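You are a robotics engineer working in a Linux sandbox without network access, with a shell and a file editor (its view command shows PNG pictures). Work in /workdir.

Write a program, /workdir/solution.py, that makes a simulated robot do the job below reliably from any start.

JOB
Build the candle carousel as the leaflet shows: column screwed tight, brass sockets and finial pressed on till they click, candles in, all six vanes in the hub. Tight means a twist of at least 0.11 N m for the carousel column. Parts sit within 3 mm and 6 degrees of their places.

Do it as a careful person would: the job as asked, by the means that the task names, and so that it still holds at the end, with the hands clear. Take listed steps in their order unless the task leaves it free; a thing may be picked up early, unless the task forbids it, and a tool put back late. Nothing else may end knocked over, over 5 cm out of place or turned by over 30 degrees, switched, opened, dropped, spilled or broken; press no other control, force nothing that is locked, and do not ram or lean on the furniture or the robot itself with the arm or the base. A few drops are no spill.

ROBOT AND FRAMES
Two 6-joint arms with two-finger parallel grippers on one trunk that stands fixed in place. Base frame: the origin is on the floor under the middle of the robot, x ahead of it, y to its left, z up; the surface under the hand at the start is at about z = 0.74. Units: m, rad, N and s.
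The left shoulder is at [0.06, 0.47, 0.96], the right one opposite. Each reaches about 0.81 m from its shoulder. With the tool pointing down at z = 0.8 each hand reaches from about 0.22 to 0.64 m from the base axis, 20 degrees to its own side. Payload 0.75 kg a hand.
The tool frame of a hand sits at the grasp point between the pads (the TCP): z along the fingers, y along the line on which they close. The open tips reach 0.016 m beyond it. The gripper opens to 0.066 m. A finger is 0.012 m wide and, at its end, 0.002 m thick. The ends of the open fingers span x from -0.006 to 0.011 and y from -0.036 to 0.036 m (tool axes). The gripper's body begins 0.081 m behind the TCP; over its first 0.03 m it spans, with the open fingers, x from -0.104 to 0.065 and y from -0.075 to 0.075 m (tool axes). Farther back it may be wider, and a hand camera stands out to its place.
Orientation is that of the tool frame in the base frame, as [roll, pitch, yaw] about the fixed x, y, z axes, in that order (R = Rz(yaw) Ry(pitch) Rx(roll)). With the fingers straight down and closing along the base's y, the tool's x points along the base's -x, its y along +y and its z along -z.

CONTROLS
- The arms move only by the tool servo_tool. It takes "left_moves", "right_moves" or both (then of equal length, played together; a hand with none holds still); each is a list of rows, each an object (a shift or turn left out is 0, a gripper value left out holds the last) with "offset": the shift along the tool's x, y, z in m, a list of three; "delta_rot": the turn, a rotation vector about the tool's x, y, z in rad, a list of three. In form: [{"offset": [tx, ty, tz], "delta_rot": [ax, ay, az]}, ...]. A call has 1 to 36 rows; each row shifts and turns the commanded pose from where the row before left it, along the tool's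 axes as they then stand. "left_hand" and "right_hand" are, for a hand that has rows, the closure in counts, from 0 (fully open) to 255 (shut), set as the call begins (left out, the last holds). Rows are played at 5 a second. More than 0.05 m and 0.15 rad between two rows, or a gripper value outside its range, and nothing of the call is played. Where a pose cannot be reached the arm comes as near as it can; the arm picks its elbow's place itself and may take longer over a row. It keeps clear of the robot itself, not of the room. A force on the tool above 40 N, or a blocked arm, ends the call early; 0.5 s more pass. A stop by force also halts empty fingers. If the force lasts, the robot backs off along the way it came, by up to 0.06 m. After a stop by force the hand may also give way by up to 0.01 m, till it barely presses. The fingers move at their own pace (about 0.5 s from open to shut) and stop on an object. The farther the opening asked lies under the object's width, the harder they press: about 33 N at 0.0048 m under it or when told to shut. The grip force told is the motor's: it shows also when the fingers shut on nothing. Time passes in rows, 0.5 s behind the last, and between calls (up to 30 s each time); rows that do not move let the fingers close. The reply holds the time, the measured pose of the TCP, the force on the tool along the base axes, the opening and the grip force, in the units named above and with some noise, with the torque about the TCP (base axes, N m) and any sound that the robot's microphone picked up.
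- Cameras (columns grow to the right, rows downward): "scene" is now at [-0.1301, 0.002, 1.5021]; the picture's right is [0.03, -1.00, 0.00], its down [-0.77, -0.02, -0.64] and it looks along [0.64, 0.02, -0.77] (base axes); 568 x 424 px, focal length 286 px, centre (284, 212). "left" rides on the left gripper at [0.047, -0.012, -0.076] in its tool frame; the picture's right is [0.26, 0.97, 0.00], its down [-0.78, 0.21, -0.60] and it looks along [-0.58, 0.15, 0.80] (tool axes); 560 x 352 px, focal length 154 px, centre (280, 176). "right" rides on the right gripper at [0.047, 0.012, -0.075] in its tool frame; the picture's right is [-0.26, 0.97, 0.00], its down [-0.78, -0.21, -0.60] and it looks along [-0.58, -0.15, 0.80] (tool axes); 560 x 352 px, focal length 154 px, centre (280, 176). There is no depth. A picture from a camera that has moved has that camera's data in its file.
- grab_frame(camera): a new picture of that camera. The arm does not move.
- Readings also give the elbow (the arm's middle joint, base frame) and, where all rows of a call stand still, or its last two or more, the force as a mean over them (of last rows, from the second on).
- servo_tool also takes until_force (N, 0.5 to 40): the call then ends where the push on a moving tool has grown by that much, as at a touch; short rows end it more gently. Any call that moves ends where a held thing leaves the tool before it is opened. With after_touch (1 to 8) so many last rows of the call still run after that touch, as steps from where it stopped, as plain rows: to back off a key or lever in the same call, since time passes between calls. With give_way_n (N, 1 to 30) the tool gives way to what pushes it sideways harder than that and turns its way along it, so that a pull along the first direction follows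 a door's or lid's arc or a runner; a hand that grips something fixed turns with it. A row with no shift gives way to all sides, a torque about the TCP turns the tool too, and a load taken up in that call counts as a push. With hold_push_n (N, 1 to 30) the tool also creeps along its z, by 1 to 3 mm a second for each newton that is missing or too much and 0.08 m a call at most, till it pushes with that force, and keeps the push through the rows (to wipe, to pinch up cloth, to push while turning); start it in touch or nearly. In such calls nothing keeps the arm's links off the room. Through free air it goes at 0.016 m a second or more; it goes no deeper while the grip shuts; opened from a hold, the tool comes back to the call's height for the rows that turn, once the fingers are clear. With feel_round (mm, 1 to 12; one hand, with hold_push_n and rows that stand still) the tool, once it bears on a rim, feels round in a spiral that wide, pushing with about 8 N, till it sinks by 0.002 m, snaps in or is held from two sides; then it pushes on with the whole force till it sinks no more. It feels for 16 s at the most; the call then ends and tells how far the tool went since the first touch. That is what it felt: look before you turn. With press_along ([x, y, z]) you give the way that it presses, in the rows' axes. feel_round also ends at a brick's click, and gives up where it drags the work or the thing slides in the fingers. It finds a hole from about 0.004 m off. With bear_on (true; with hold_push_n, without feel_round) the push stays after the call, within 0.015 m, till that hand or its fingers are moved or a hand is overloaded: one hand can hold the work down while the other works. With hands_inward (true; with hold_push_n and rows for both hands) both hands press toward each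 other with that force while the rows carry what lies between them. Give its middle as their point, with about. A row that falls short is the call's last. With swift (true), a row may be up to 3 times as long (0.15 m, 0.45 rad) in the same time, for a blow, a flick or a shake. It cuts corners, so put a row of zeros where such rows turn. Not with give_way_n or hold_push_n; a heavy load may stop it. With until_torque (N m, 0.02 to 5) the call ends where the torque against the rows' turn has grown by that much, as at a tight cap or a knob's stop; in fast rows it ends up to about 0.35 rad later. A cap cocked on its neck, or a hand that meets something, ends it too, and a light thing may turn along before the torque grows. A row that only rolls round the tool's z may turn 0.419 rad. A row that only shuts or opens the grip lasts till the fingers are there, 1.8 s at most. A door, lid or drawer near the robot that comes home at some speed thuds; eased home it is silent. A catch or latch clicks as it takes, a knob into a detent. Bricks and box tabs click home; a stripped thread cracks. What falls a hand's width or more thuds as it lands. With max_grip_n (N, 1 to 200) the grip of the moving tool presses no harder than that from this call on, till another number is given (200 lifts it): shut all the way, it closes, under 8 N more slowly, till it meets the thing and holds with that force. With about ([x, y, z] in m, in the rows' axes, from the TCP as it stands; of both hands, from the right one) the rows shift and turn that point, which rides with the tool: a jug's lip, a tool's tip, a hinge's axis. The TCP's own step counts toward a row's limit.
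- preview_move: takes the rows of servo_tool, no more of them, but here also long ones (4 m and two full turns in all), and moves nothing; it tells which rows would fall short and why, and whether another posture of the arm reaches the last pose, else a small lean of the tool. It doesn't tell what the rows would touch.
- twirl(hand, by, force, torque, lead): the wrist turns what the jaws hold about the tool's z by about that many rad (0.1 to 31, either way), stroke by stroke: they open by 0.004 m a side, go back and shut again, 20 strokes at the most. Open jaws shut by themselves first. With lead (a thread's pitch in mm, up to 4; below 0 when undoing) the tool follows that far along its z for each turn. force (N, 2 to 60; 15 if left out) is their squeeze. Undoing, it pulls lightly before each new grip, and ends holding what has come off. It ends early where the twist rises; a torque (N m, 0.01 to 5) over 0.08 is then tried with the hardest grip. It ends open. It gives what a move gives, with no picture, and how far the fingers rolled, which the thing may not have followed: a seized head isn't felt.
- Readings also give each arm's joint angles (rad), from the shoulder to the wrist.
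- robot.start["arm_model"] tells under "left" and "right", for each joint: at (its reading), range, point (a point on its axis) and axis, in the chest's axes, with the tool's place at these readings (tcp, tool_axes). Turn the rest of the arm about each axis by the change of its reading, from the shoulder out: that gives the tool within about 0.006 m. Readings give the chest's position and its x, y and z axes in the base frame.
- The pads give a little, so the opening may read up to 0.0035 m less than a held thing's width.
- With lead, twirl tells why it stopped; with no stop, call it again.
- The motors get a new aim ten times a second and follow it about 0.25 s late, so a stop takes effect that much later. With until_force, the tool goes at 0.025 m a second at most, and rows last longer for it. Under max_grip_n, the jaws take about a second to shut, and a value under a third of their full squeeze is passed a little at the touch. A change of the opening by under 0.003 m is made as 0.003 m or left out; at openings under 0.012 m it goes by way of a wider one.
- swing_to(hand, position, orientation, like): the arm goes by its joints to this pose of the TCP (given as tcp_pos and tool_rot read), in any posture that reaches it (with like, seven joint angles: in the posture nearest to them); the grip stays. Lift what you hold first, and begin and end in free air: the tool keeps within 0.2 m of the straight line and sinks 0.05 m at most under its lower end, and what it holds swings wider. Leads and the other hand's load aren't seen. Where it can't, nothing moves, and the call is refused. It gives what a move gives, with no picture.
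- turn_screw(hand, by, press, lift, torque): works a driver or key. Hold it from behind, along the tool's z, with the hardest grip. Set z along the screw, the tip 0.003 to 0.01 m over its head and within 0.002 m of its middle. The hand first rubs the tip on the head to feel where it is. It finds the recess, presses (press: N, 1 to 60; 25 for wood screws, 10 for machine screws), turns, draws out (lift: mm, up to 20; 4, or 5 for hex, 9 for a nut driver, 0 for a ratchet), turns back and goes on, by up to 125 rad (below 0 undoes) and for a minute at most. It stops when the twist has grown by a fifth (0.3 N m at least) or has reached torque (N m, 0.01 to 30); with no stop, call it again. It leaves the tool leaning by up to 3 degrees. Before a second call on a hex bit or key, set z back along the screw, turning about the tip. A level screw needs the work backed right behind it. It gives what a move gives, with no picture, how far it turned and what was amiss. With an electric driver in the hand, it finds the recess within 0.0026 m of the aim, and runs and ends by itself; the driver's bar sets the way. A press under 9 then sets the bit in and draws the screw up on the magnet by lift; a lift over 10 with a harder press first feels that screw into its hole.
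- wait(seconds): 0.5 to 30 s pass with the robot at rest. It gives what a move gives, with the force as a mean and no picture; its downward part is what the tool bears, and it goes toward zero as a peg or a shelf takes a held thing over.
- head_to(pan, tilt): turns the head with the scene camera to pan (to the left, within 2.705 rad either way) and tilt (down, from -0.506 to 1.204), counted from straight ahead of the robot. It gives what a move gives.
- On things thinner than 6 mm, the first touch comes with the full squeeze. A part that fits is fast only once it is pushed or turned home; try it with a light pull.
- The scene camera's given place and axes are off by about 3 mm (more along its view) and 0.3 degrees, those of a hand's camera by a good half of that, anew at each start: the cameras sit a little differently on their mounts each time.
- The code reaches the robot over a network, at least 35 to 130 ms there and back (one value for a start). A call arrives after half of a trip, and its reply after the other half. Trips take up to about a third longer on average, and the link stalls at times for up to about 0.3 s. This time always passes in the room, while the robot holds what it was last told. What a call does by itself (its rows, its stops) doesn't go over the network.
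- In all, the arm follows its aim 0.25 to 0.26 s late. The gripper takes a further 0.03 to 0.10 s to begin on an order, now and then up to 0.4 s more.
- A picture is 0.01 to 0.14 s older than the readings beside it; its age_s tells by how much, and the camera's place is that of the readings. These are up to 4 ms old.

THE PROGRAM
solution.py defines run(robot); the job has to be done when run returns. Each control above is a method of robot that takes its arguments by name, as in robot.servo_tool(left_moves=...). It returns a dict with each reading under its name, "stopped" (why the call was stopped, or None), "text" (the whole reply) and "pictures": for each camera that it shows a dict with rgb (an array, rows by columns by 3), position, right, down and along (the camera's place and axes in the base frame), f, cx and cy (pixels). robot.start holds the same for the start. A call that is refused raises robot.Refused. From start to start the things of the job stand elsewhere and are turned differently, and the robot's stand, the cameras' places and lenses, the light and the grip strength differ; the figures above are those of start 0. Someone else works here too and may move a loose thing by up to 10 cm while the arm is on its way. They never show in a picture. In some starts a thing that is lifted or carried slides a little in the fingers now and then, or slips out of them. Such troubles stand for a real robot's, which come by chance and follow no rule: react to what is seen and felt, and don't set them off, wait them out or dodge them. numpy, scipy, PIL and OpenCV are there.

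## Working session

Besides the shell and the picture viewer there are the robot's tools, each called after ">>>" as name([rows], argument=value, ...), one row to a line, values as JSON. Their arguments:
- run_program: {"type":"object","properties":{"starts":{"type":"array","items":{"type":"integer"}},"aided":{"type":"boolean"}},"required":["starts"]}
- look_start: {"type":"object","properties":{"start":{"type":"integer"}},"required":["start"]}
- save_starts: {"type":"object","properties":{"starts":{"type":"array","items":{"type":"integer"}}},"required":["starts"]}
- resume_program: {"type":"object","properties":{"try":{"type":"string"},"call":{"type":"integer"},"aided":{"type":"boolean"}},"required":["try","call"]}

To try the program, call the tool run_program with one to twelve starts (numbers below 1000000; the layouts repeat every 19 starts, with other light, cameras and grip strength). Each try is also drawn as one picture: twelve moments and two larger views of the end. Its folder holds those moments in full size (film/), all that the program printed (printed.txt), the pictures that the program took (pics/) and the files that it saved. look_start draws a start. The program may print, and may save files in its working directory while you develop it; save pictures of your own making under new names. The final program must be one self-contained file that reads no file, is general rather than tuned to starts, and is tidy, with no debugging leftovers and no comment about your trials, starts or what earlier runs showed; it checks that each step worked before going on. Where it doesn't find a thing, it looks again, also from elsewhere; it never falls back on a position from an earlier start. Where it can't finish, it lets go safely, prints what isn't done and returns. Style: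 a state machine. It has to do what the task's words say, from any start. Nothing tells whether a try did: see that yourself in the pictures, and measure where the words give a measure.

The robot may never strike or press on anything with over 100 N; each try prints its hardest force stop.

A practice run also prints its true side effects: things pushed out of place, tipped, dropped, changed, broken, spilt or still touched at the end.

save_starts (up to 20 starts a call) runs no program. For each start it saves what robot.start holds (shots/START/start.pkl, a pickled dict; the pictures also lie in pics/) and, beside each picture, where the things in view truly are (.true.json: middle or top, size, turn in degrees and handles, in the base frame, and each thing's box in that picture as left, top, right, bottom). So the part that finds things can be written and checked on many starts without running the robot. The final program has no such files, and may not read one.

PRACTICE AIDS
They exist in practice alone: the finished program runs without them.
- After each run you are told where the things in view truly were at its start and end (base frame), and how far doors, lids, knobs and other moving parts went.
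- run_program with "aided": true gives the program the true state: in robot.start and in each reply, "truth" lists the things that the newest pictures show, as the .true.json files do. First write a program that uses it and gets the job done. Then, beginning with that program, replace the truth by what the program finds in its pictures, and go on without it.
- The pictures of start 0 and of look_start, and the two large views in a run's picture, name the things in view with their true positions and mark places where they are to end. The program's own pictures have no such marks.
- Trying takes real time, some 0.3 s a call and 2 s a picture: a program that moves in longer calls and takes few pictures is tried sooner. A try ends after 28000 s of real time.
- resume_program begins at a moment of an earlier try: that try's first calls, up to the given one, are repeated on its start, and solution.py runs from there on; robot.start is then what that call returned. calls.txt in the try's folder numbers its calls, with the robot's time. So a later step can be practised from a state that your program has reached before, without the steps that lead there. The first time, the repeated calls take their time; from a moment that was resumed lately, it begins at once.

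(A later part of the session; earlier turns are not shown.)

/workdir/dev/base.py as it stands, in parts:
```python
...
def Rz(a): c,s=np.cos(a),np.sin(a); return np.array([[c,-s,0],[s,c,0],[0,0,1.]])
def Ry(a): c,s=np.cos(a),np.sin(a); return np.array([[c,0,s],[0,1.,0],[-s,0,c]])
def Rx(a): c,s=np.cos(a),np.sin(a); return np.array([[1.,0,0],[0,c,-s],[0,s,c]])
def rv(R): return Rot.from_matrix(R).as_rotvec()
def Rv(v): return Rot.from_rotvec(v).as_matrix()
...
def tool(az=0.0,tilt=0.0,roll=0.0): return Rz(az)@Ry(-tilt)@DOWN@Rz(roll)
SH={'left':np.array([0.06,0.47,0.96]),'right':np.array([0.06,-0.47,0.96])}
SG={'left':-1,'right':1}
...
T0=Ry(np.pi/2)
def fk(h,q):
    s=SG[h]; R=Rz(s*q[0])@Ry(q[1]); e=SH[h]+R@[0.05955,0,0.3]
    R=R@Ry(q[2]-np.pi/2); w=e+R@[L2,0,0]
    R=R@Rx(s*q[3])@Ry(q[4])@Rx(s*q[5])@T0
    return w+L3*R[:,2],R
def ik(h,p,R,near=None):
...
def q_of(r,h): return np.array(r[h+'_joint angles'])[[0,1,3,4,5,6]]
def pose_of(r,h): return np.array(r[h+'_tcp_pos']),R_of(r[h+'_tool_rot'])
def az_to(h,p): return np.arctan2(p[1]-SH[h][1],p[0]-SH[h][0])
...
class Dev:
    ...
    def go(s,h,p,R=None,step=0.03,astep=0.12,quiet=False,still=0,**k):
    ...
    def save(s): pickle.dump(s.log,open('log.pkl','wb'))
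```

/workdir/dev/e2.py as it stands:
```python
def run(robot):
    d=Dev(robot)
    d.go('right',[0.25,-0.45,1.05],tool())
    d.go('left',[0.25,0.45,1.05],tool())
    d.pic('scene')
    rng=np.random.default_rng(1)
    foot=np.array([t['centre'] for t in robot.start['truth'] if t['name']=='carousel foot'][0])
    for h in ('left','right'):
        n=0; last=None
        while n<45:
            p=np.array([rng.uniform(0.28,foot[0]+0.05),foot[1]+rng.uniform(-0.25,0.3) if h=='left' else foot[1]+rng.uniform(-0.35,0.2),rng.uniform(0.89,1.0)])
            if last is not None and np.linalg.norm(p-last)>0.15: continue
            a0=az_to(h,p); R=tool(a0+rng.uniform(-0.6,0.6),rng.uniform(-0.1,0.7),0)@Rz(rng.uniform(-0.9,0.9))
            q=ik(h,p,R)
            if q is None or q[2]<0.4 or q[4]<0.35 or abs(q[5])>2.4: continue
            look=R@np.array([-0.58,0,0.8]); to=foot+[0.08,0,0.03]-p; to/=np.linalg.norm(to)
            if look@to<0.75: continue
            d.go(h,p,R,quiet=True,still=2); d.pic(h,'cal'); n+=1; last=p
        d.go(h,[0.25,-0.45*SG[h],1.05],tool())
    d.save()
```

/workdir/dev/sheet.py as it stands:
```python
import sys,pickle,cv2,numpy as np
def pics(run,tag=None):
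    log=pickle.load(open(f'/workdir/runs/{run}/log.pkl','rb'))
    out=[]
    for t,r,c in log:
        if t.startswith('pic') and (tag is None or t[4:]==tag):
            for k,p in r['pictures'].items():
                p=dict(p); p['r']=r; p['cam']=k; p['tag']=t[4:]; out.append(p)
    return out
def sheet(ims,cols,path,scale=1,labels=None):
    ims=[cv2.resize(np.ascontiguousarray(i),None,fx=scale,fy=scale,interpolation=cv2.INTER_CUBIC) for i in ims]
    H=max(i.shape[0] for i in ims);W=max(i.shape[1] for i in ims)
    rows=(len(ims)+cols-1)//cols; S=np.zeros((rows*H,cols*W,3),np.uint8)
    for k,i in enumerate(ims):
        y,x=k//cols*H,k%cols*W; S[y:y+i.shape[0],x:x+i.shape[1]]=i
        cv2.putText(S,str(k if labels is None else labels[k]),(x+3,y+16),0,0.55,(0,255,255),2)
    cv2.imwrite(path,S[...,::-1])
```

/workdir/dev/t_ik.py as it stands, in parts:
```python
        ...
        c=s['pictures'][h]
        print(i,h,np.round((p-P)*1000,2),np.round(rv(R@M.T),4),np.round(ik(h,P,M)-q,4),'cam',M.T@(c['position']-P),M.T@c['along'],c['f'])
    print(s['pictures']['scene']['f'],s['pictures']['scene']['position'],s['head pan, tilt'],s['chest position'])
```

>>> run_program(starts=[1,14], aided=true)

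```text
start 1: the program ran to its end; ended at 237 s after 185 calls; force stops 0; side effects: none; picture: runs/005_start1/film.png
truly, at the start (base frame, m): carousel foot middle [0.503, -0.02, 0.766], turned -90.0 degrees; chime candle middle [0.343, -0.35, 0.79], turned -90.0 degrees; chime candle middle [0.413, -0.35, 0.79], turned -90.0 degrees; chime candle middle [0.483, -0.35, 0.79], turned -90.0 degrees; chime candle middle [0.553, -0.35, 0.79], turned -90.0 degrees; fan hub middle [0.298, -0.007, 0.761], turned -81.0 degrees; fan vane middle [0.413, 0.436, 0.746], turned 148.0 degrees; fan vane middle [0.363, 0.225, 0.764], turned 0.0 degrees; fan vane middle [0.302, 0.101, 0.753], turned -57.0 degrees; fan vane middle [0.518, 0.3, 0.764], turned 0.0 degrees; fan vane middle [0.518, 0.225, 0.764], turned 0.0 degrees; fan vane middle [0.518, 0.15, 0.764], turned 0.0 degrees; carousel column middle [0.644, -0.175, 0.754], turned 8.0 degrees; candle socket middle [0.62, -0.345, 0.755], turned -114.0 degrees; candle socket middle [0.468, -0.404, 0.763], turned 4.0 degrees; candle socket middle [0.51, -0.156, 0.763], turned -153.0 degrees
truly, at the end (base frame, m): carousel foot middle [0.503, -0.02, 0.766], turned -90.0 degrees; chime candle middle [0.343, -0.35, 0.79], turned -90.0 degrees; chime candle middle [0.413, -0.35, 0.79], turned -90.0 degrees; chime candle middle [0.483, -0.35, 0.79], turned -90.0 degrees; chime candle middle [0.553, -0.35, 0.79], turned -90.0 degrees; fan hub middle [0.298, -0.007, 0.761], turned -81.0 degrees; fan vane middle [0.413, 0.436, 0.746], turned 148.0 degrees; fan vane middle [0.363, 0.225, 0.764], turned 0.0 degrees; fan vane middle [0.302, 0.101, 0.753], turned -57.0 degrees; fan vane middle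 [0.518, 0.3, 0.764], turned 0.0 degrees; fan vane middle [0.518, 0.225, 0.764], turned 0.0 degrees; fan vane middle [0.518, 0.15, 0.764], turned 0.0 degrees; carousel column middle [0.644, -0.175, 0.754], turned 8.0 degrees; candle socket middle [0.62, -0.345, 0.755], turned -114.0 degrees; candle socket middle [0.468, -0.404, 0.763], turned 4.0 degrees; candle socket middle [0.51, -0.156, 0.763], turned -153.0 degrees
GO right [ 0.25 -0.45  1.05] err [2.1 2.6 2. ] [0.38 0.4  0.02] F [3.4, 0.9, 2.8] w 0.066 []
GO left [0.25 0.45 1.05] err [ 1.4 -0.8  0.4] [-0.61 -0.11 -0.03] F [3.8, -1.3, 1.5] w 0.066 []
GO left [0.25 0.45 1.05] err [ 1.1 -2.8 -2.3] [-1.29  0.17  0.09] F [3.1, -0.6, 0.6] w 0.066 []
GO right [ 0.25 -0.45  1.05] err [ 2.7 -0.7 -1. ] [ 0.78 -0.11  0.21] F [3.6, 0.4, 1.7] w 0.066 []

start 14: the program ran to its end; ended at 220 s after 185 calls; force stops 0; side effects: none; picture: runs/005_start14/film.png
truly, at the start (base frame, m): carousel foot middle [0.503, 0.08, 0.766], turned -90.0 degrees; chime candle middle [0.343, -0.25, 0.79], turned -90.0 degrees; chime candle middle [0.413, -0.25, 0.79], turned -90.0 degrees; chime candle middle [0.483, -0.25, 0.79], turned -90.0 degrees; chime candle middle [0.553, -0.25, 0.79], turned -90.0 degrees; fan hub middle [0.653, -0.253, 0.75], turned -118.0 degrees; fan vane middle [0.397, 0.447, 0.753], turned -140.0 degrees; fan vane middle [0.363, 0.325, 0.764], turned 0.0 degrees; fan vane middle [0.308, 0.203, 0.753], turned -38.0 degrees; fan vane middle [0.518, 0.4, 0.764], turned 0.0 degrees; fan vane middle [0.518, 0.325, 0.764], turned 0.0 degrees; fan vane middle [0.518, 0.25, 0.764], turned 0.0 degrees; carousel column middle [0.484, -0.136, 0.764], turned 51.0 degrees; candle socket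 middle [0.276, -0.048, 0.755], turned 92.0 degrees; candle socket middle [0.349, -0.286, 0.763], turned -80.0 degrees; candle socket middle [0.567, -0.346, 0.753], turned -21.0 degrees
truly, at the end (base frame, m): carousel foot middle [0.503, 0.08, 0.766], turned -90.0 degrees; chime candle middle [0.343, -0.25, 0.79], turned -90.0 degrees; chime candle middle [0.413, -0.25, 0.79], turned -90.0 degrees; chime candle middle [0.483, -0.25, 0.79], turned -90.0 degrees; chime candle middle [0.553, -0.25, 0.79], turned -90.0 degrees; fan hub middle [0.653, -0.253, 0.75], turned -118.0 degrees; fan vane middle [0.397, 0.447, 0.753], turned -140.0 degrees; fan vane middle [0.363, 0.325, 0.764], turned 0.0 degrees; fan vane middle [0.308, 0.203, 0.753], turned -38.0 degrees; fan vane middle [0.518, 0.4, 0.764], turned 0.0 degrees; fan vane middle [0.518, 0.325, 0.764], turned 0.0 degrees; fan vane middle [0.518, 0.25, 0.764], turned 0.0 degrees; carousel column middle [0.484, -0.136, 0.764], turned 51.0 degrees; candle socket middle [0.276, -0.048, 0.755], turned 92.0 degrees; candle socket middle [0.349, -0.286, 0.763], turned -80.0 degrees; candle socket middle [0.567, -0.346, 0.753], turned -21.0 degrees
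GO right [ 0.25 -0.45  1.05] err [ 2.9  2.5 -2.7] [0.72 0.29 0.09] F [5.2, 0.7, 2.6] w 0.066 []
GO left [0.25 0.45 1.05] err [ 2.8  1.  -1.6] [-0.66  0.11  0.09] F [4.0, -0.2, 2.5] w 0.066 []
GO left [0.25 0.45 1.05] err [-1.5 -2.  -4. ] [-0.89  0.69 -0.09] F [1.4, -0.5, -2.9] w 0.066 []
GO right [ 0.25 -0.45  1.05] err [ 4.4  0.4 -1.7] [1.29 0.12 0.38] F [5.6, 0.5, 2.1] w 0.066 []
```

```bash
cd /workdir/dev && ls -la --time-style=full-iso ../runs/005_start1/solution.py ../runs/005_start1/log.pkl ../runs/005_start14/solution.py ../runs/005_start14/log.pkl; cat > ba.py <<'E'
from base import *
from sheet import *
import sys, scipy.sparse as sp, scipy.sparse.linalg as spl
def camR(p): 
    R=np.array([p['right'],p['down'],p['along']]).T
    u,_,v=np.linalg.svd(R); return u@v
def feats(p,mask):
    g=cv2.cvtColor(p['rgb'],cv2.COLOR_RGB2GRAY); g=cv2.resize(g,None,fx=2,fy=2,interpolation=cv2.INTER_CUBIC)
    m=cv2.resize(mask,None,fx=2,fy=2,interpolation=cv2.INTER_NEAREST)
    k,d=cv2.SIFT_create(1500,contrastThreshold=0.015).detectAndCompute(g,m)
    uv=np.array([x.pt for x in k])-0.25
    uv=(uv+0.5)/2   # pixel-corner convention
    d=np.sqrt(d/d.sum(1,keepdims=True))
    return np.c_[(uv-[p['cx'],p['cy']])/p['f'],np.ones(len(uv))],d.astype(np.float32)
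def solve(run):
    P=[p for p in pics(run) if p['tag']=='cal' or p['cam']=='scene']
    masks={}
    for c in ('left','right'):
        med=np.percentile([p['rgb'].max(2) for p in P if p['cam']==c],30,axis=0)
        masks[c]=cv2.erode(cv2.morphologyEx((med>75).astype(np.uint8),cv2.MORPH_OPEN,np.ones((9,9))),np.ones((9,9)))
    masks['scene']=cv2.erode((P[0]['rgb'].max(2)>60).astype(np.uint8),np.ones((3,3)))
    F=[feats(p,masks[p['cam']]) for p in P]
    R0=np.array([camR(p) for p in P]); C0=np.array([p['position'] for p in P]); n=len(P)
    off=np.cumsum([0]+[len(f[0]) for f in F]); par=np.arange(off[-1])
    def find(a):
        while par[a]!=a: par[a]=par[par[a]]; a=par[a]
        return a
    for i in range(n):
        for j in range(i):
            if j>0 and (R0[i][:,2]@R0[j][:,2]<0.75 or np.linalg.norm(C0[i]-C0[j])>0.3): continue
            S=F[i][1]@F[j][1].T; b=S.argmax(1); s=np.sort(S,1)[:,-2:]
            ok=((1-s[:,1])<0.55*(1-s[:,0]))&(S.argmax(0)[b]==np.arange(len(b)))
            a=np.where(ok)[0]; b=b[ok]
            if len(a)<12: continue
            E,inl=cv2.findEssentialMat(F[i][0][a,:2],F[j][0][b,:2],np.eye(3),cv2.RANSAC,0.999,0.8/154)
            if inl is None or inl.sum()<10: continue
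            for x,y in zip(a[inl[:,0]>0],b[inl[:,0]>0]): par[find(off[i]+x)]=find(off[j]+y)
    tr={}
    for i in range(n):
        for k in range(len(F[i][0])): tr.setdefault(find(off[i]+k),[]).append((i,k))
    X=[];ob=[]
    for t in tr.values():
        if len(t)<4 or len({i for i,k in t})<0.9*len(t): continue
        A=np.zeros((3,3));b=np.zeros(3)
        for i,k in t:
            d=R0[i]@F[i][0][k]; d/=np.linalg.norm(d); M=np.eye(3)-np.outer(d,d); A+=M;b+=M@C0[i]
        if np.linalg.eigvalsh(A)[0]/len(t)<0.01: continue
        x=np.linalg.solve(A,b)
        if min((R0[i].T@(x-C0[i]))[2] for i,k in t)<0.04: continue
        for i,k in t: ob.append((i,len(X),*F[i][0][k][:2]))
        X.append(x)
    X=np.array(X);ob=np.array(ob);ci=ob[:,0].astype(int);pi=ob[:,1].astype(int);uv=ob[:,2:]
    print(len(X),'points',len(ob),'obs; per cam min',np.bincount(ci,minlength=n).min(),'scene',(ci==0).sum())
    R=R0.copy();C=C0.copy();ff=np.array([p['f'] for p in P])[ci]
    for it in range(40):
        Y=np.einsum('nji,nj->ni',R[ci],X[pi]-C[ci]); Y[:,2]=np.maximum(Y[:,2],0.01); r=(Y[:,:2]/Y[:,2:]-uv)*ff[:,None]
        sc=max(0.5,10*0.8**it); w=1/np.sqrt(1+(r**2).sum(1)/sc**2)/sc
        J=np.zeros((len(Y),2,3));J[:,0,0]=J[:,1,1]=1/Y[:,2];J[:,:,2]=-Y[:,:2]/Y[:,2:]**2;J*=(ff*w)[:,None,None]
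        JX=np.einsum('nij,nkj->nik',J,R[ci]); JR=np.cross(JX,(X[pi]-C[ci])[:,None,:])
        rows=np.repeat(np.arange(2*len(Y)).reshape(-1,2,1),9,2)
        cols=np.concatenate([6*ci[:,None]+np.arange(6),6*n+3*pi[:,None]+np.arange(3)],1)[:,None,:].repeat(2,1)
        A=sp.csr_matrix((np.concatenate([-JX,JR,JX],2).ravel(),(rows.ravel(),cols.ravel())),shape=(2*len(Y),6*n+3*len(X)))
        W=np.tile([1/0.03]*3+[1/0.2]*3,n)**2; W[:6]=np.array([1/0.002]*3+[1/0.003]*3)**2
        e=np.c_[C-C0,[rv(a@b.T) for a,b in zip(R,R0)]].ravel()
        H=A.T@A+sp.diags(np.r_[W,np.ones(3*len(X))*100]); g=A.T@(r*w[:,None]).ravel(); g[:6*n]+=W*e
        dx=-spl.spsolve(H.tocsc(),g,permc_spec='MMD_AT_PLUS_A')
        C+=dx[:6*n].reshape(-1,6)[:,:3]; R=np.array([Rv(v)@a for v,a in zip(dx[:6*n].reshape(-1,6)[:,3:],R)]); X+=dx[6*n:].reshape(-1,3)
    rn=np.linalg.norm(r,axis=1); print('median res',np.median(rn))
    for i,p in enumerate(P): p['Rt']=R[i];p['Ct']=C[i];p['n']=((ci==i)&(rn<1)).sum()
    pickle.dump((P,X,ci,pi,uv,r),open(f'ba_{run}.pkl','wb'))
    return P
if __name__=='__main__':
    P=solve(sys.argv[1])
    for p in P[::3]:
        if p['cam']=='scene': print(p['Ct']-p['position'],np.degrees(rv(p['Rt']@camR(p).T))); continue
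        h=p['cam']; t,M=pose_of(p['r'],h); D=p['Rt']@camR(p).T; tt=p['Ct']+D@(t-p['position']); A=Rz(az_to(h,t-0.2*M[:,2]))
        print(h,p['n'],'q',np.round(q_of(p['r'],h),2),'dtcp(arm)',np.round(A.T@(tt-t)*1000,1),'rot(arm)',np.round(np.degrees(A.T@rv(D)),1),'rot(tool)',np.round(np.degrees(M.T@rv(D)),1))
E
time python3 ba.py 005_start1
```

```text
-rw-r--r-- 1 agent agent 54667932 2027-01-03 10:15:34.856644693 +0000 ../runs/005_start1/log.pkl
-rw-r--r-- 1 agent agent     4522 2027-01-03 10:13:05.167793203 +0000 ../runs/005_start1/solution.py
-rw-r--r-- 1 agent agent 54668093 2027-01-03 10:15:23.572644217 +0000 ../runs/005_start14/log.pkl
-rw-r--r-- 1 agent agent     4522 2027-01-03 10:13:04.977457957 +0000 ../runs/005_start14/solution.py
1585 points 16445 obs; per cam min 52 scene 147
median res 0.28766729369873595
[-0.0001 -0.0001 -0.0001] [ 0.0627  0.0273 -0.078 ]Traceback (most recent call last):
  File "/workdir/dev/ba.py", line 76, in <module>
    h=p['cam']; t,M=pose_of(p['r'],h); D=p['Rt']@camR(p).T; tt=p['Ct']+D@(t-p['position']); A=Rz(az_to(h,t-0.2*M[:,2]))
                    ~~~~~~~^^^^^^^^^^
  File "/workdir/dev/base.py", line 37, in pose_of
    def pose_of(r,h): return np.array(r[h+'_tcp_pos']),R_of(r[h+'_tool_rot'])
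                                      ~^^^^^^^^^^^^^^
KeyError: 'left_tcp_pos'

real	1m2.891s
user	1m25.971s
sys	0m3.705s
```

```bash
cd /workdir/dev && cat > t_mount.py <<'E'
from ba import *
for h in SH:
    T=[];Rm=[]
    for i in range(19):
        s=pickle.load(open(f'../shots/{i}/start.pkl','rb')); P,M=pose_of(s,h); c=s['pictures'][h]
        T.append(M.T@(c['position']-P)); Rm.append(rv(M.T@camR(c)))
    print(h,np.mean(T,0).round(5).tolist(),np.std(T,0),np.mean(Rm,0).round(5).tolist(),np.std(Rm,0))
E
python3 t_mount.py; python3 - <<'E'
import re
s=open('sheet.py').read()
s=s.replace("    for t,r,c in log:\n","    last=None\n    for t,r,c in log:\n        if 'left_tcp_pos' in r: last=r\n").replace("p['r']=r;","p['r']={k:v for k,v in (last or {}).items() if k!='pictures'}; p['cmd']=c;")
open('sheet.py','w').write(s)
E
cat > t_err.py <<'E'
from ba import *
run=sys.argv[1]
P=pickle.load(open(f'ba_{run}.pkl','rb'))[0]
P2=[p for p in pics(run) if p['tag']=='cal' or p['cam']=='scene']
for p,p2 in list(zip(P,P2))[1::3]:
    h=p['cam']; t,M=pose_of(p2['r'],h); D=p['Rt']@camR(p).T; tt=p['Ct']+D@(t-p['position']); A=Rz(az_to(h,t-0.2*M[:,2]))
    print(h,p['n'],'q',np.round(q_of(p2['r'],h),2),'dtcp(arm)',np.round(A.T@(tt-t)*1000,1),'rot(arm)',np.round(np.degrees(A.T@rv(D)),1),'rot(tool)',np.round(np.degrees(M.T@rv(D)),1))
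E
python3 t_err.py 005_start1; (python3 ba.py 005_start14 > /dev/null 2>&1 &)
```

```text
left [0.04618, -0.01185, -0.076] [0.0002 0.0002 0.0001] [-0.54346, -0.4185, 1.26424] [0.0013 0.0011 0.0009]
right [0.04726, 0.01306, -0.07522] [0.0002 0.0001 0.0002] [-0.4481, -0.5821, 1.75923] [0.001  0.001  0.0007]
left 219 q [0.78 0.3  1.61 0.01 1.21 0.12] dtcp(arm) [ 0.9 -4.7  1.7] rot(arm) [-3.  -1.7  0.8] rot(tool) [ 3.2 -1.4 -0.9]
left 128 q [ 1.15 -0.02  1.96 -0.45  0.72  0.5 ] dtcp(arm) [-0.9 -2.1 -0.1] rot(arm) [-2.8 -1.5  0.4] rot(tool) [ 2.3 -0.6 -2.1]
left 150 q [ 0.98  0.64  1.09 -0.06  1.32  1.06] dtcp(arm) [ 0.1 -5.9  2.1] rot(arm) [-3.  -1.7  0.3] rot(tool) [ 3.   1.7 -0.6]
left 199 q [0.86 0.37 1.55 0.07 0.94 0.68] dtcp(arm) [ 1.  -3.8  3.7] rot(arm) [-2.7 -1.7  0.9] rot(tool) [ 2.9  0.2 -1.6]
left 95 q [ 0.62  0.08  2.12  0.87  0.56 -1.44] dtcp(arm) [5.5 6.2 4.9] rot(arm) [-1.6 -1.2  2.4] rot(tool) [-1.3 -1.8 -2.2]
left 154 q [0.66 0.89 0.7  0.15 1.32 0.2 ] dtcp(arm) [-1.7 -3.3  3.5] rot(arm) [-3.  -1.8  0.2] rot(tool) [ 3.3 -1.2 -0.6]
left 188 q [ 1.07  0.48  1.32 -0.05  1.04  1.01] dtcp(arm) [ 0.2 -4.5  2.7] rot(arm) [-2.8 -1.8  0.4] rot(tool) [ 2.8  1.2 -1.3]
left 188 q [ 0.73  0.07  1.95 -0.08  0.55  0.7 ] dtcp(arm) [ 0.8 -2.3  2.6] rot(arm) [-2.5 -1.6  1.1] rot(tool) [ 2.1 -0.3 -2.3]
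left 166 q [ 1.06  0.15  1.76 -0.5   0.74  0.16] dtcp(arm) [-0.7 -1.8 -0.1] rot(arm) [-2.7 -1.2  0.4] rot(tool) [ 1.9 -1.  -2. ]
left 97 q [ 0.66  0.32  1.85  0.46  0.4  -1.48] dtcp(arm) [3.8 5.9 5.9] rot(arm) [-1.8 -1.4  2.1] rot(tool) [-1.5 -1.1 -2.5]
left 120 q [ 0.53  0.18  1.69  0.37  0.84 -1.19] dtcp(arm) [3.9 1.5 4.7] rot(arm) [-2.6 -1.6  1.2] rot(tool) [-0.7 -2.7 -1.7]
left 36 q [ 0.44  0.56  1.32  0.12  1.14 -1.44] dtcp(arm) [ 4.9 -0.4  3.1] rot(arm) [-3.  -1.4  0.5] rot(tool) [-0.9 -3.1 -0.7]
left 162 q [ 0.58  0.6   0.9   0.16  1.44 -0.26] dtcp(arm) [-0.6 -3.   2.2] rot(arm) [-3.  -1.7 -0.1] rot(tool) [ 2.5 -2.5 -0.2]
left 79 q [ 0.82  0.51  1.34 -0.1   1.12  1.14] dtcp(arm) [ 0.5 -6.4  1.8] rot(arm) [-2.9 -1.7  0.5] rot(tool) [ 2.6  1.7 -1.1]
left 159 q [ 0.61 -0.01  1.81  0.01  1.38 -0.16] dtcp(arm) [ 2.1 -5.7  0.5] rot(arm) [-3.2 -1.7  0.5] rot(tool) [ 2.9 -2.1 -0.4]
right 135 q [ 0.77  0.35  1.33  0.09  1.21 -0.26] dtcp(arm) [ 0.  -4.4 -3.1] rot(arm) [-5.5  1.1  3.9] rot(tool) [ 3.9  2.5 -5.1]
right 181 q [ 0.53  0.55  1.28 -0.07  1.04 -0.29] dtcp(arm) [0.3 0.4 0.4] rot(arm) [-5.5  1.4  4.5] rot(tool) [ 3.5  2.3 -5.9]
right 91 q [ 0.73 -0.26  2.41 -0.46  0.39  0.77] dtcp(arm) [ 4.1  2.7 -0.9] rot(arm) [-5.6  1.6  5.4] rot(tool) [ 1.3 -0.2 -7.9]
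right 252 q [0.59 0.41 1.26 0.1  1.22 0.44] dtcp(arm) [-0.7 -0.4 -3.2] rot(arm) [-5.5  1.   4. ] rot(tool) [ 4.6 -0.7 -5.1]
right 79 q [ 0.42  0.49  1.07  0.01  1.53 -0.8 ] dtcp(arm) [ 1.3 -1.8  0.3] rot(arm) [-5.2  1.3  3.4] rot(tool) [ 2.6  4.5 -3.7]
right 171 q [ 0.98  0.07  1.9  -0.17  0.98  0.74] dtcp(arm) [ 3.  -5.   0.4] rot(arm) [-5.   1.7  5. ] rot(tool) [ 3.6 -1.7 -6.1]
right 181 q [ 0.92  0.57  0.97 -0.05  1.43  0.56] dtcp(arm) [ 0.8 -3.7 -0.7] rot(arm) [-5.2  1.5  3.2] rot(tool) [ 4.6 -1.3 -4.1]
right 159 q [ 0.27  0.07  1.96  0.63  0.7  -0.47] dtcp(arm) [-5.6  6.5 -8.2] rot(arm) [-5.5  0.1  5.6] rot(tool) [ 2.1  2.8 -7. ]
right 226 q [ 0.62  0.48  1.09 -0.    1.52  0.49] dtcp(arm) [ 0.6 -1.5 -0.8] rot(arm) [-5.   1.3  3.4] rot(tool) [ 4.9 -1.2 -3.6]
right 215 q [ 0.52  0.34  1.59  0.13  0.86 -0.08] dtcp(arm) [-1.4  1.8 -3.3] rot(arm) [-5.5  1.   5.1] rot(tool) [ 3.5  1.6 -6.5]
right 213 q [0.64 0.51 1.24 0.15 1.22 0.22] dtcp(arm) [-1.  -1.4 -3.1] rot(arm) [-5.3  1.   4.3] rot(tool) [ 4.7  0.5 -5. ]
right 81 q [ 0.64  0.53  1.18 -0.02  0.89 -0.69] dtcp(arm) [-0.1  0.8 -2.4] rot(arm) [-6.2  1.4  3.7] rot(tool) [ 1.7  3.1 -6.4]
right 159 q [0.78 0.6  1.1  0.01 1.52 0.28] dtcp(arm) [ 0.9 -4.5  0.6] rot(arm) [-4.7  1.4  4. ] rot(tool) [ 5.2 -0.1 -3.6]
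right 100 q [ 0.83  0.22  1.82 -0.    1.15  0.19] dtcp(arm) [ 1.4 -6.7  0.6] rot(arm) [-4.3  1.3  5.6] rot(tool) [ 4.8  0.4 -5.4]
right 73 q [ 0.66 -0.4   2.62 -0.13  0.42  0.05] dtcp(arm) [ 4.  -1.2  1.3] rot(arm) [-4.9  1.6  6.2] rot(tool) [ 1.2  1.2 -7.9]
```

```bash
cd /workdir/dev && cat >> base.py <<'E'
MOUNT={'left':(np.array([0.04618,-0.01185,-0.076]),Rv([-0.54346,-0.4185,1.26424])),'right':(np.array([0.04726,0.01306,-0.07522]),Rv([-0.4481,-0.5821,1.75923]))}
E
cat > t_fit.py <<'E'
from ba import *
from scipy.optimize import least_squares
def load(run,h):
    P=pickle.load(open(f'ba_{run}.pkl','rb'))[0]; D=[]
    for p in P:
        if p['cam']!=h or p['n']<70: continue
        M=camR(p)@MOUNT[h][1].T; t=p['position']-M@MOUNT[h][0]
        D.append((ik(h,t,M),p['Ct'],p['Rt'],t,M))
    return D
def chain(h,q,E):
    # E: 7x6 small errors before each joint and at the tool
    s=SG[h]; p=SH[h].copy(); R=np.eye(3)
    def err(i):
        nonlocal p,R; p=p+R@E[i,:3]; R=R@Rv(E[i,3:])
    err(0); R=R@Rz(s*q[0]); err(1); R=R@Ry(q[1]); p=p+R@[0.05955,0,0.3]; err(2)
    R=R@Ry(q[2]-np.pi/2); p=p+R@[L2,0,0]; err(3); R=R@Rx(s*q[3]); err(4); R=R@Ry(q[4]); err(5); R=R@Rx(s*q[5])@T0; p=p+L3*R[:,2]; err(6)
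    return p,R
def fit(h,D,names):
    sizes={'off':6,'mount':6,'base':6,'grav':3,'gain':6,'full':42,'wrot':3,'scale':1,'sin':12,'arot':3}
    def model(x,d):
        q=d[0].copy(); E=np.zeros((7,6)); k=0; W=np.zeros(3); Aa=np.zeros(3); sc=1
        for n in names:
            v=x[k:k+sizes[n]]; k+=sizes[n]; q0=d[0]
            if n=='off': q+=v
            if n=='gain': q+=v*q0
            if n=='sin': q+=v[:6]*np.sin(q0)+v[6:]*np.cos(q0)
            if n=='mount': E[6]+=v
            if n=='base': E[0]+=v
            if n=='full': E+=v.reshape(7,6)
            if n=='wrot': W=v
            if n=='arot': Aa=v
            if n=='scale': sc=1+v[0]
            if n=='grav':
                w=d[3]-0.2*d[4][:,2]; u=Rz(SG[h]*q0[0])[:,0]
                q[1]+=v[0]*((d[3]-SH[h])@u); q[2]+=v[1]*np.sin(q0[1]+q0[2]); q[4]+=v[2]*(d[4][:,2]@u)
        p,R=chain(h,q,E); R=Rv(W)@Rv(Rz(SG[h]*q0[0])@Aa)@R
        return SH[h]+sc*(p+R@MOUNT[h][0]-SH[h]),R@MOUNT[h][1]
    def res(x):
        o=[]
        for d in D:
            C,R=model(x,d); o.append(np.r_[(C-d[1])*1000,np.degrees(rv(R@d[2].T))*4])
        return np.r_[np.ravel(o),x*5]
    x=least_squares(res,np.zeros(sum(sizes[n] for n in names)),loss='soft_l1').x
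    r=res(x)[:-len(x)].reshape(-1,6)
    print(h,names,'rms mm',r[:,:3].std(0).round(2),'mean',r.mean(0).round(1),'deg',(r[:,3:].std(0)/4).round(2))
    k=0
    for n in names:
        if n!='full': print('    ',n,x[k:k+sizes[n]].round(4))
        else: print(x[k:k+42].reshape(7,6).round(4))
        k+=sizes[n]
    return x,r
if __name__=='__main__':
  for h in SH:
    D=load(sys.argv[1],h); print(len(D))
    for names in (['off'],['off','mount','base','scale'],['off','mount','base','scale','grav'],['off','mount','base','scale','gain'],['wrot','arot','off','mount']): fit(h,D,names)
E
time python3 t_fit.py 005_start1
```

```text
44
left ['off'] rms mm [1.74 1.48 0.85] mean [ 0.3 -0.6  0.3  0.4  0.1  0.1] deg [0.06 0.12 0.17]
     off [-0.0112 -0.0136  0.0181  0.056  -0.0322 -0.0166]
left ['off', 'mount', 'base', 'scale'] rms mm [0.27 0.3  0.37] mean [ 0.  0.  0. -0. -0.  0.] deg [0.05 0.05 0.04]
     off [-0.0054  0.004  -0.0057  0.0499 -0.0237 -0.0067]
     mount [0.0032 0.0009 0.0006 0.0017 0.0003 0.0067]
     base [ 0.0011 -0.0021  0.0012 -0.0052  0.0005  0.0054]
     scale [-0.0117]
left ['off', 'mount', 'base', 'scale', 'grav'] rms mm [0.27 0.31 0.32] mean [ 0.  0.  0. -0. -0.  0.] deg [0.05 0.05 0.04]
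     off [-0.0054  0.0055 -0.0131  0.0498 -0.0251 -0.0067]
     mount [0.0032 0.0008 0.0007 0.0016 0.0002 0.0067]
     base [ 0.001  -0.002   0.0014 -0.005   0.0009  0.0054]
     scale [-0.0113]
     grav [-0.0036  0.0083  0.0034]
left ['off', 'mount', 'base', 'scale', 'gain'] rms mm [0.28 0.29 0.34] mean [ 0.  0.  0. -0. -0.  0.] deg [0.04 0.05 0.04]
     off [-0.0059  0.0036 -0.0013  0.05   -0.0221 -0.0068]
     mount [0.0032 0.0008 0.0009 0.0016 0.0001 0.0068]
     base [ 0.0014 -0.0024  0.0013 -0.006  -0.0002  0.0059]
     scale [-0.0118]
     gain [ 0.0013 -0.0008 -0.0015 -0.0017 -0.0019  0.0001]
left ['wrot', 'arot', 'off', 'mount'] rms mm [0.77 0.85 0.78] mean [ 0.2 -0.1 -0.  -0.  -0.   0. ] deg [0.06 0.06 0.05]
     wrot [-0.003   0.0017  0.0013]
     arot [-0.0015 -0.0055  0.0013]
     off [-0.0086 -0.0047  0.0021  0.0491 -0.0195 -0.0067]
     mount [ 0.0026  0.0012 -0.0003  0.0016  0.0002  0.0067]
44
right ['off'] rms mm [1.4  1.34 1.06] mean [-0.3 -0.4 -0.   0.4 -0.1  0.3] deg [0.14 0.2  0.17]
     off [ 0.028   0.0141 -0.0182 -0.0884  0.0255 -0.0323]
right ['off', 'mount', 'base', 'scale'] rms mm [0.39 0.29 0.61] mean [-0.  0. -0.  0. -0.  0.] deg [0.05 0.08 0.05]
     off [ 0.0116 -0.0068  0.0071 -0.0836  0.0125 -0.0188]
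     mount [ 0.003  -0.0002 -0.0022  0.0008  0.0016 -0.0188]
     base [ 0.0086  0.0092  0.0005 -0.0073  0.0039  0.0116]
     scale [-0.0112]
right ['off', 'mount', 'base', 'scale', 'grav'] rms mm [0.39 0.3  0.57] mean [-0.  0. -0.  0.  0.  0.] deg [0.05 0.08 0.05]
     off [ 0.0116 -0.0038 -0.0005 -0.0838  0.0111 -0.0188]
     mount [ 0.003  -0.0002 -0.0021  0.0009  0.0013 -0.0188]
     base [ 0.0084  0.0091  0.0009 -0.0073  0.0044  0.0116]
     scale [-0.0106]
     grav [-0.0067  0.0091  0.0025]
right ['off', 'mount', 'base', 'scale', 'gain'] rms mm [0.37 0.3  0.56] mean [-0.  0. -0.  0.  0.  0.] deg [0.05 0.08 0.05]
     off [ 0.0124 -0.0062  0.018  -0.0838  0.0124 -0.0187]
     mount [ 0.0027 -0.0003 -0.0025  0.0008  0.0015 -0.0187]
     base [ 0.0075  0.0083  0.0005 -0.0075  0.0043  0.0124]
     scale [-0.0074]
     gain [-0.0025 -0.0057 -0.0049  0.0012 -0.0021  0.0002]
right ['wrot', 'arot', 'off', 'mount'] rms mm [1.28 1.34 0.94] mean [-0.3 -0.2  0.1 -0.   0.  -0. ] deg [0.05 0.08 0.05]
     wrot [-0.0132  0.0064 -0.0051]
     arot [ 0.0076 -0.0007 -0.0051]
     off [ 0.0287  0.0085 -0.0119 -0.0882  0.0132 -0.0203]
     mount [ 0.001  -0.0003  0.0009  0.0003 -0.0001 -0.0203]
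real	0m15.658s
user	0m11.555s
sys	0m0.064s
```

```bash
cd /workdir/dev
cat > t_fric.py <<'E'
from base import *
import sys
from PIL import Image, ImageDraw
im=Image.new('RGB',(1800,1200),'white'); dr=ImageDraw.Draw(im)
for row,(run,h) in enumerate([(r,h) for r in ('005_start1','005_start14') for h in SH]):
    log=pickle.load(open(f'../runs/{run}/log.pkl','rb')); prev=None; D=[]
    for t,r,c in log:
        if t!='go': continue
        qc=ik(h,*c[h]); q=ik(h,*pose_of(r,h))
        if prev is not None and abs(qc-prev).max()>1e-6:
            u=Rz(SG[h]*q[0])[:,0]; p,R=fk(h,q)
            D.append(np.r_[qc-prev,q-qc,(p-SH[h])@u,np.sin(q[1]+q[2]),q])
        prev=qc
    D=np.array(D)
    for j in range(6):
        x0,y0=j*300+150,row*300+150; dr.line([x0-140,y0,x0+140,y0],fill='gray'); dr.line([x0,y0-140,x0,y0+140],fill='gray')
        for k in range(-3,4): dr.line([x0-4,y0+k*40,x0+4,y0+k*40],fill='gray')
        for d in D:
            x=x0+np.tanh(d[j]*3)*140;y=y0-d[6+j]*4000; g=int(np.clip((d[12]-0.25)/0.45,0,1)*255); dr.ellipse([x-3,y-3,x+3,y+3],fill=(g,0,255-g))
im.save('../v/a.png')
E
python3 t_fric.py
```

```text
(no output)
```

View /workdir/v/a.png

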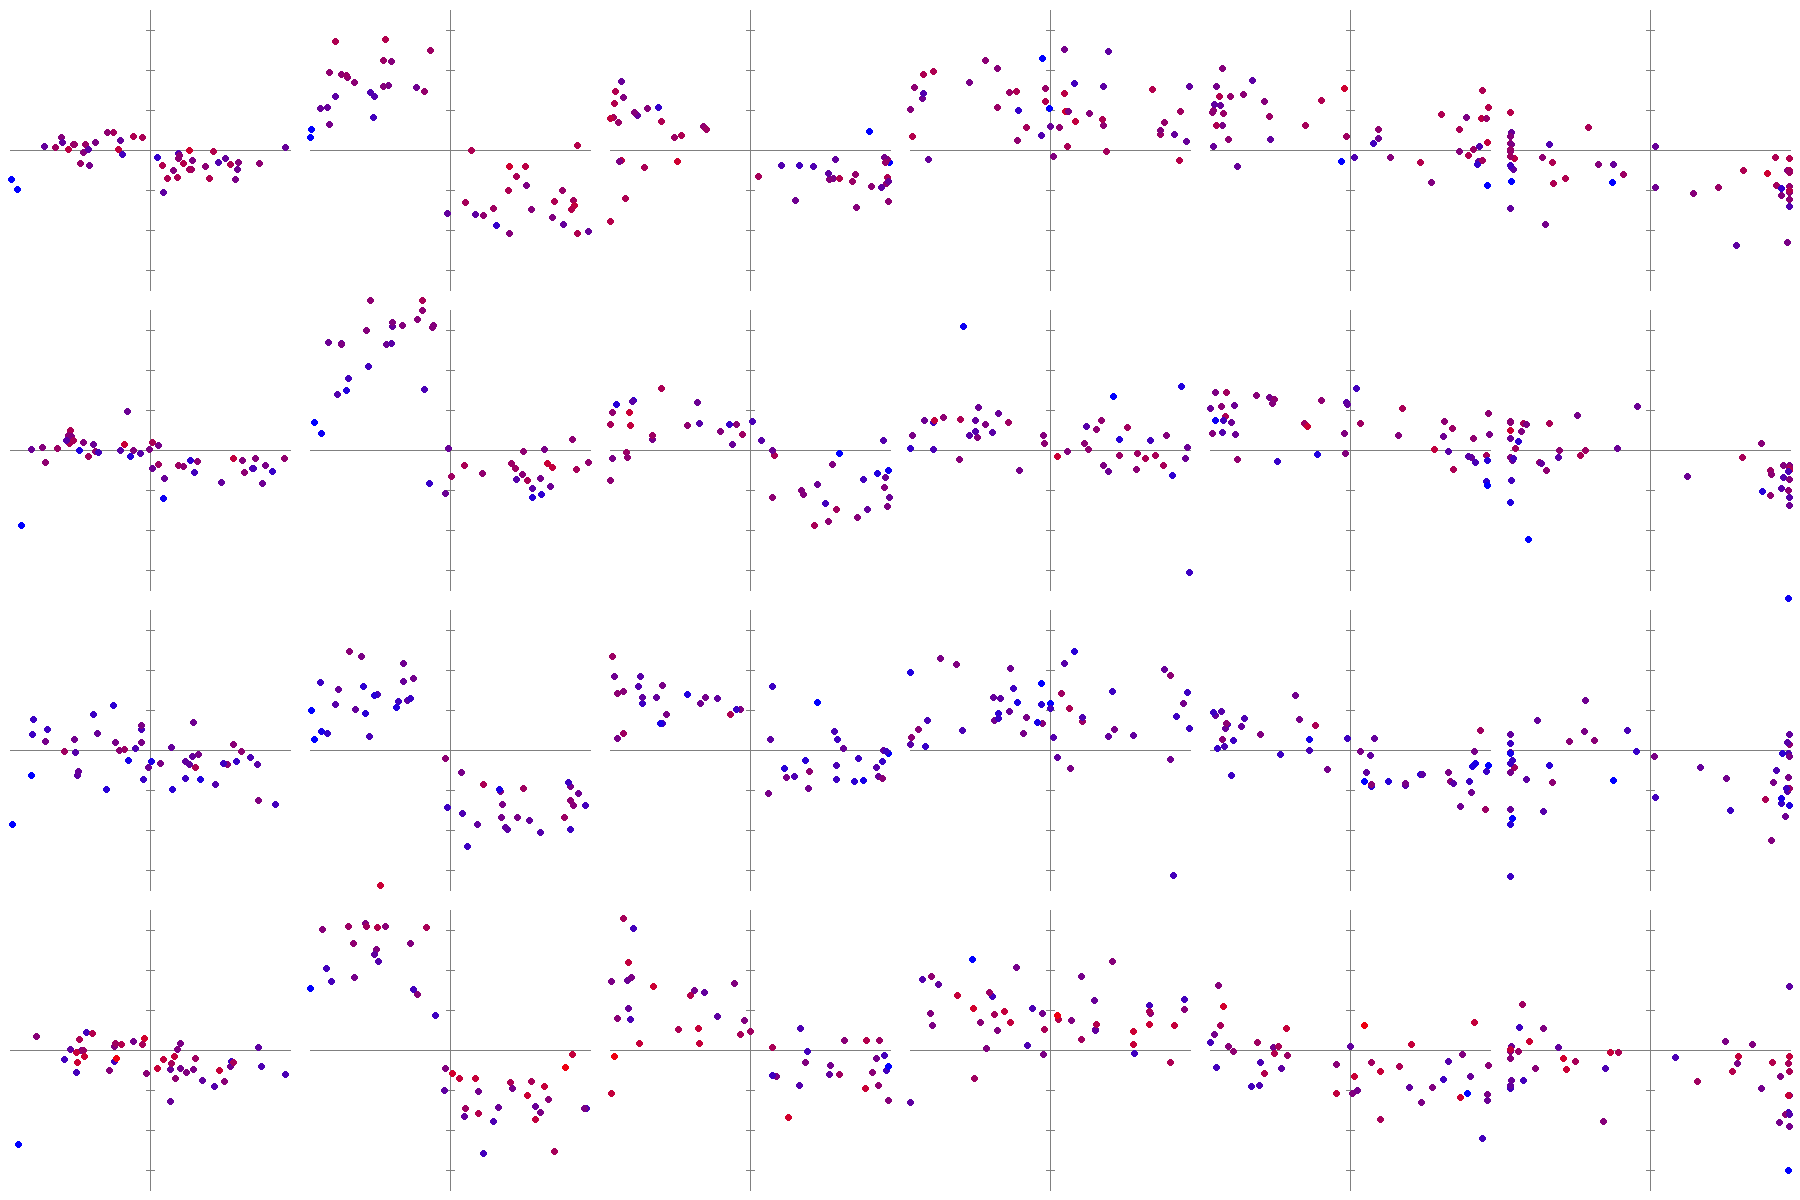

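```bash
cd /workdir/dev && cat > e3.py <<'E'
def run(robot):
    d=Dev(robot); h='left'
    d.go('right',[0.25,-0.45,1.05],tool())
    d.go(h,[0.42,0.15,0.9],tool(-0.7,0.3),still=3)
    q0=ik(h,*d.cmd[h]); out=[]
    for j,(st,n) in enumerate([(0.001,12),(0.003,14),(0.002,12),(0.003,8),(0.002,8),(0.003,6)]):
        q=q0.copy(); L=[]
        for s in [1]*n+[-1]*(2*n)+[1]*n:
            q[j]+=s*st; r=d.go(h,*fk(h,q),quiet=True); L.append(np.r_[q-q0,ik(h,*pose_of(r,h))-q0,q_of(r,h)-q0,r[h+'_ft_force']])
        out.append(np.array(L))
    pickle.dump(out,open('steps.pkl','wb'))
    d.go(h,[0.42,0.15,0.95])
    for i in range(4):
        r=robot.wait(seconds=2); print(r[h+'_tcp_pos'],r[h+'_tool_rot'],r[h+'_mean force'])
    for i in range(3):
        d.go(h,[0.42,0.15,0.85]); d.go(h,[0.42,0.15,0.95]); d.go(h,[0.42,0.15,0.85],step=0.005);d.go(h,[0.42,0.15,0.95],step=0.005)
    d.save()
E
cat base.py e3.py > ../solution.py
```

```text
(no output)
```

>>> run_program(starts=[1])

```text
start 1: the program ran to its end; ended at 247 s after 259 calls; force stops 0; side effects: none; picture: runs/006_start1/film.png
truly, at the start (base frame, m): carousel foot middle [0.503, -0.02, 0.766], turned -90.0 degrees; chime candle middle [0.343, -0.35, 0.79], turned -90.0 degrees; chime candle middle [0.413, -0.35, 0.79], turned -90.0 degrees; chime candle middle [0.483, -0.35, 0.79], turned -90.0 degrees; chime candle middle [0.553, -0.35, 0.79], turned -90.0 degrees; fan hub middle [0.298, -0.007, 0.761], turned -81.0 degrees; fan vane middle [0.413, 0.436, 0.746], turned 148.0 degrees; fan vane middle [0.363, 0.225, 0.764], turned 0.0 degrees; fan vane middle [0.302, 0.101, 0.753], turned -57.0 degrees; fan vane middle [0.518, 0.3, 0.764], turned 0.0 degrees; fan vane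 middle [0.518, 0.225, 0.764], turned 0.0 degrees; fan vane middle [0.518, 0.15, 0.764], turned 0.0 degrees; carousel column middle [0.644, -0.175, 0.754], turned 8.0 degrees; candle socket middle [0.62, -0.345, 0.755], turned -114.0 degrees; candle socket middle [0.468, -0.404, 0.763], turned 4.0 degrees; candle socket middle [0.51, -0.156, 0.763], turned -153.0 degrees
truly, at the end (base frame, m): carousel foot middle [0.503, -0.02, 0.766], turned -90.0 degrees; chime candle middle [0.343, -0.35, 0.79], turned -90.0 degrees; chime candle middle [0.413, -0.35, 0.79], turned -90.0 degrees; chime candle middle [0.483, -0.35, 0.79], turned -90.0 degrees; chime candle middle [0.553, -0.35, 0.79], turned -90.0 degrees; fan hub middle [0.298, -0.007, 0.761], turned -81.0 degrees; fan vane middle [0.413, 0.436, 0.746], turned 148.0 degrees; fan vane middle [0.363, 0.225, 0.764], turned 0.0 degrees; fan vane middle [0.302, 0.101, 0.753], turned -57.0 degrees; fan vane middle [0.518, 0.3, 0.764], turned 0.0 degrees; fan vane middle [0.518, 0.225, 0.764], turned 0.0 degrees; fan vane middle [0.518, 0.15, 0.764], turned 0.0 degrees; carousel column middle [0.644, -0.175, 0.754], turned 8.0 degrees; candle socket middle [0.62, -0.345, 0.755], turned -114.0 degrees; candle socket middle [0.468, -0.404, 0.763], turned 4.0 degrees; candle socket middle [0.51, -0.156, 0.763], turned -153.0 degrees
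GO right [ 0.25 -0.45  1.05] err [2.1 2.6 2. ] [0.38 0.4  0.02] F [3.4, 0.9, 2.8] w 0.066 []
GO left [0.42 0.15 0.9 ] err [-2.  -1.9 -7.5] [0.56 0.8  0.17] F [4.8, -5.3, -0.7] w 0.066 []
GO left [0.42 0.15 0.95] err [ -1.3   1.  -12.7] [ 0.53  1.28 -0.22] F [-0.6, -0.8, -3.3] w 0.066 []
[0.419, 0.1513, 0.9384] [-3.135, 0.276, 2.442] [-0.4, -0.03, -3.37]
[0.419, 0.1513, 0.9384] [-3.135, 0.276, 2.442] [-0.33, -0.01, -3.23]
[0.419, 0.1513, 0.9384] [-3.135, 0.276, 2.442] [-0.53, -0.21, -3.26]
[0.419, 0.1513, 0.9384] [-3.135, 0.276, 2.442] [-0.43, 0.03, -3.29]
GO left [0.42 0.15 0.85] err [ 2.8 -2.7 10.1] [-0.88 -0.31  0.05] F [1.9, 0.0, 2.8] w 0.066 []
GO left [0.42 0.15 0.95] err [ -2.7   1.2 -12.2] [0.49 1.31 0.06] F [-1.2, 0.3, -3.2] w 0.066 []
GO left [0.42 0.15 0.85] err [ 2.2 -2.4  8.6] [-0.88 -0.31  0.05] F [0.4, -0.9, 2.8] w 0.066 []
GO left [0.42 0.15 0.95] err [ -2.    0.7 -12.5] [0.52 1.36 0.06] F [-0.5, 0.5, -3.5] w 0.066 []
GO left [0.42 0.15 0.85] err [ 1.4 -1.4  8. ] [-0.88 -0.31  0.05] F [1.1, -0.6, 1.3] w 0.066 []
GO left [0.42 0.15 0.95] err [ -1.4   0.4 -12.3] [0.53 1.28 0.07] F [-0.9, -0.9, -3.6] w 0.066 []
GO left [0.42 0.15 0.85] err [ 1.8 -1.4  7.9] [-0.88 -0.31  0.05] F [0.6, -1.2, 2.5] w 0.066 []
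GO left [0.42 0.15 0.95] err [ -2.1   1.2 -12.4] [0.61 1.29 0.15] F [-0.4, 1.2, -3.7] w 0.066 []
GO left [0.42 0.15 0.85] err [ 2.3 -1.7  7.9] [-0.88 -0.31  0.05] F [1.2, -1.0, 2.1] w 0.066 []
GO left [0.42 0.15 0.95] err [ -1.9   1.3 -12.4] [0.57 1.24 0.09] F [-0.4, 0.0, -3.1] w 0.066 []
GO left [0.42 0.15 0.85] err [ 2.4 -2.   8.4] [-0.88 -0.31  0.05] F [2.0, -1.2, 1.9] w 0.066 []
GO left [0.42 0.15 0.95] err [ -2.3   1.4 -11.6] [0.61 1.29 0.09] F [0.0, 0.6, -4.2] w 0.066 []
```

```bash
cd /workdir/dev && cat > t_steps.py <<'E'
from base import *
from PIL import Image, ImageDraw
out=pickle.load(open('../runs/006_start1/steps.pkl','rb'))
im=Image.new('RGB',(1500,900),'white'); dr=ImageDraw.Draw(im)
for j,L in enumerate(out):
    x0,y0=j%3*500+250,j//3*450+225; sc=200/abs(L[:,j]).max()
    dr.line([x0-200,y0,x0+200,y0],fill='gray'); dr.line([x0,y0-200,x0,y0+200],fill='gray'); dr.line([x0-200,y0+200,x0+200,y0-200],fill='lightgray')
    dr.text((x0-200,y0-200),f'joint {j} range {abs(L[:,j]).max():.3f}',fill='black')
    pts=[(x0+a*sc,y0-b*sc) for a,b in zip(L[:,j],L[:,6+j])]; dr.line(pts,fill='red')
    for x,y in pts: dr.ellipse([x-2,y-2,x+2,y+2],fill='blue')
    print(j,'others range',np.ptp(L[:,6:12],axis=0))
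im.save('../v/a.png')
E
python3 t_steps.py
```

```text
0 others range [0.0186 0.0028 0.0054 0.014  0.003  0.0239]
1 others range [0.0056 0.05   0.0045 0.0117 0.0146 0.0127]
2 others range [0.0019 0.0049 0.0388 0.0099 0.0109 0.0147]
3 others range [0.0029 0.0018 0.0042 0.0453 0.0025 0.015 ]
4 others range [0.0013 0.0019 0.0055 0.0025 0.0279 0.0041]
5 others range [0.0025 0.001  0.003  0.0118 0.0111 0.0259]
```

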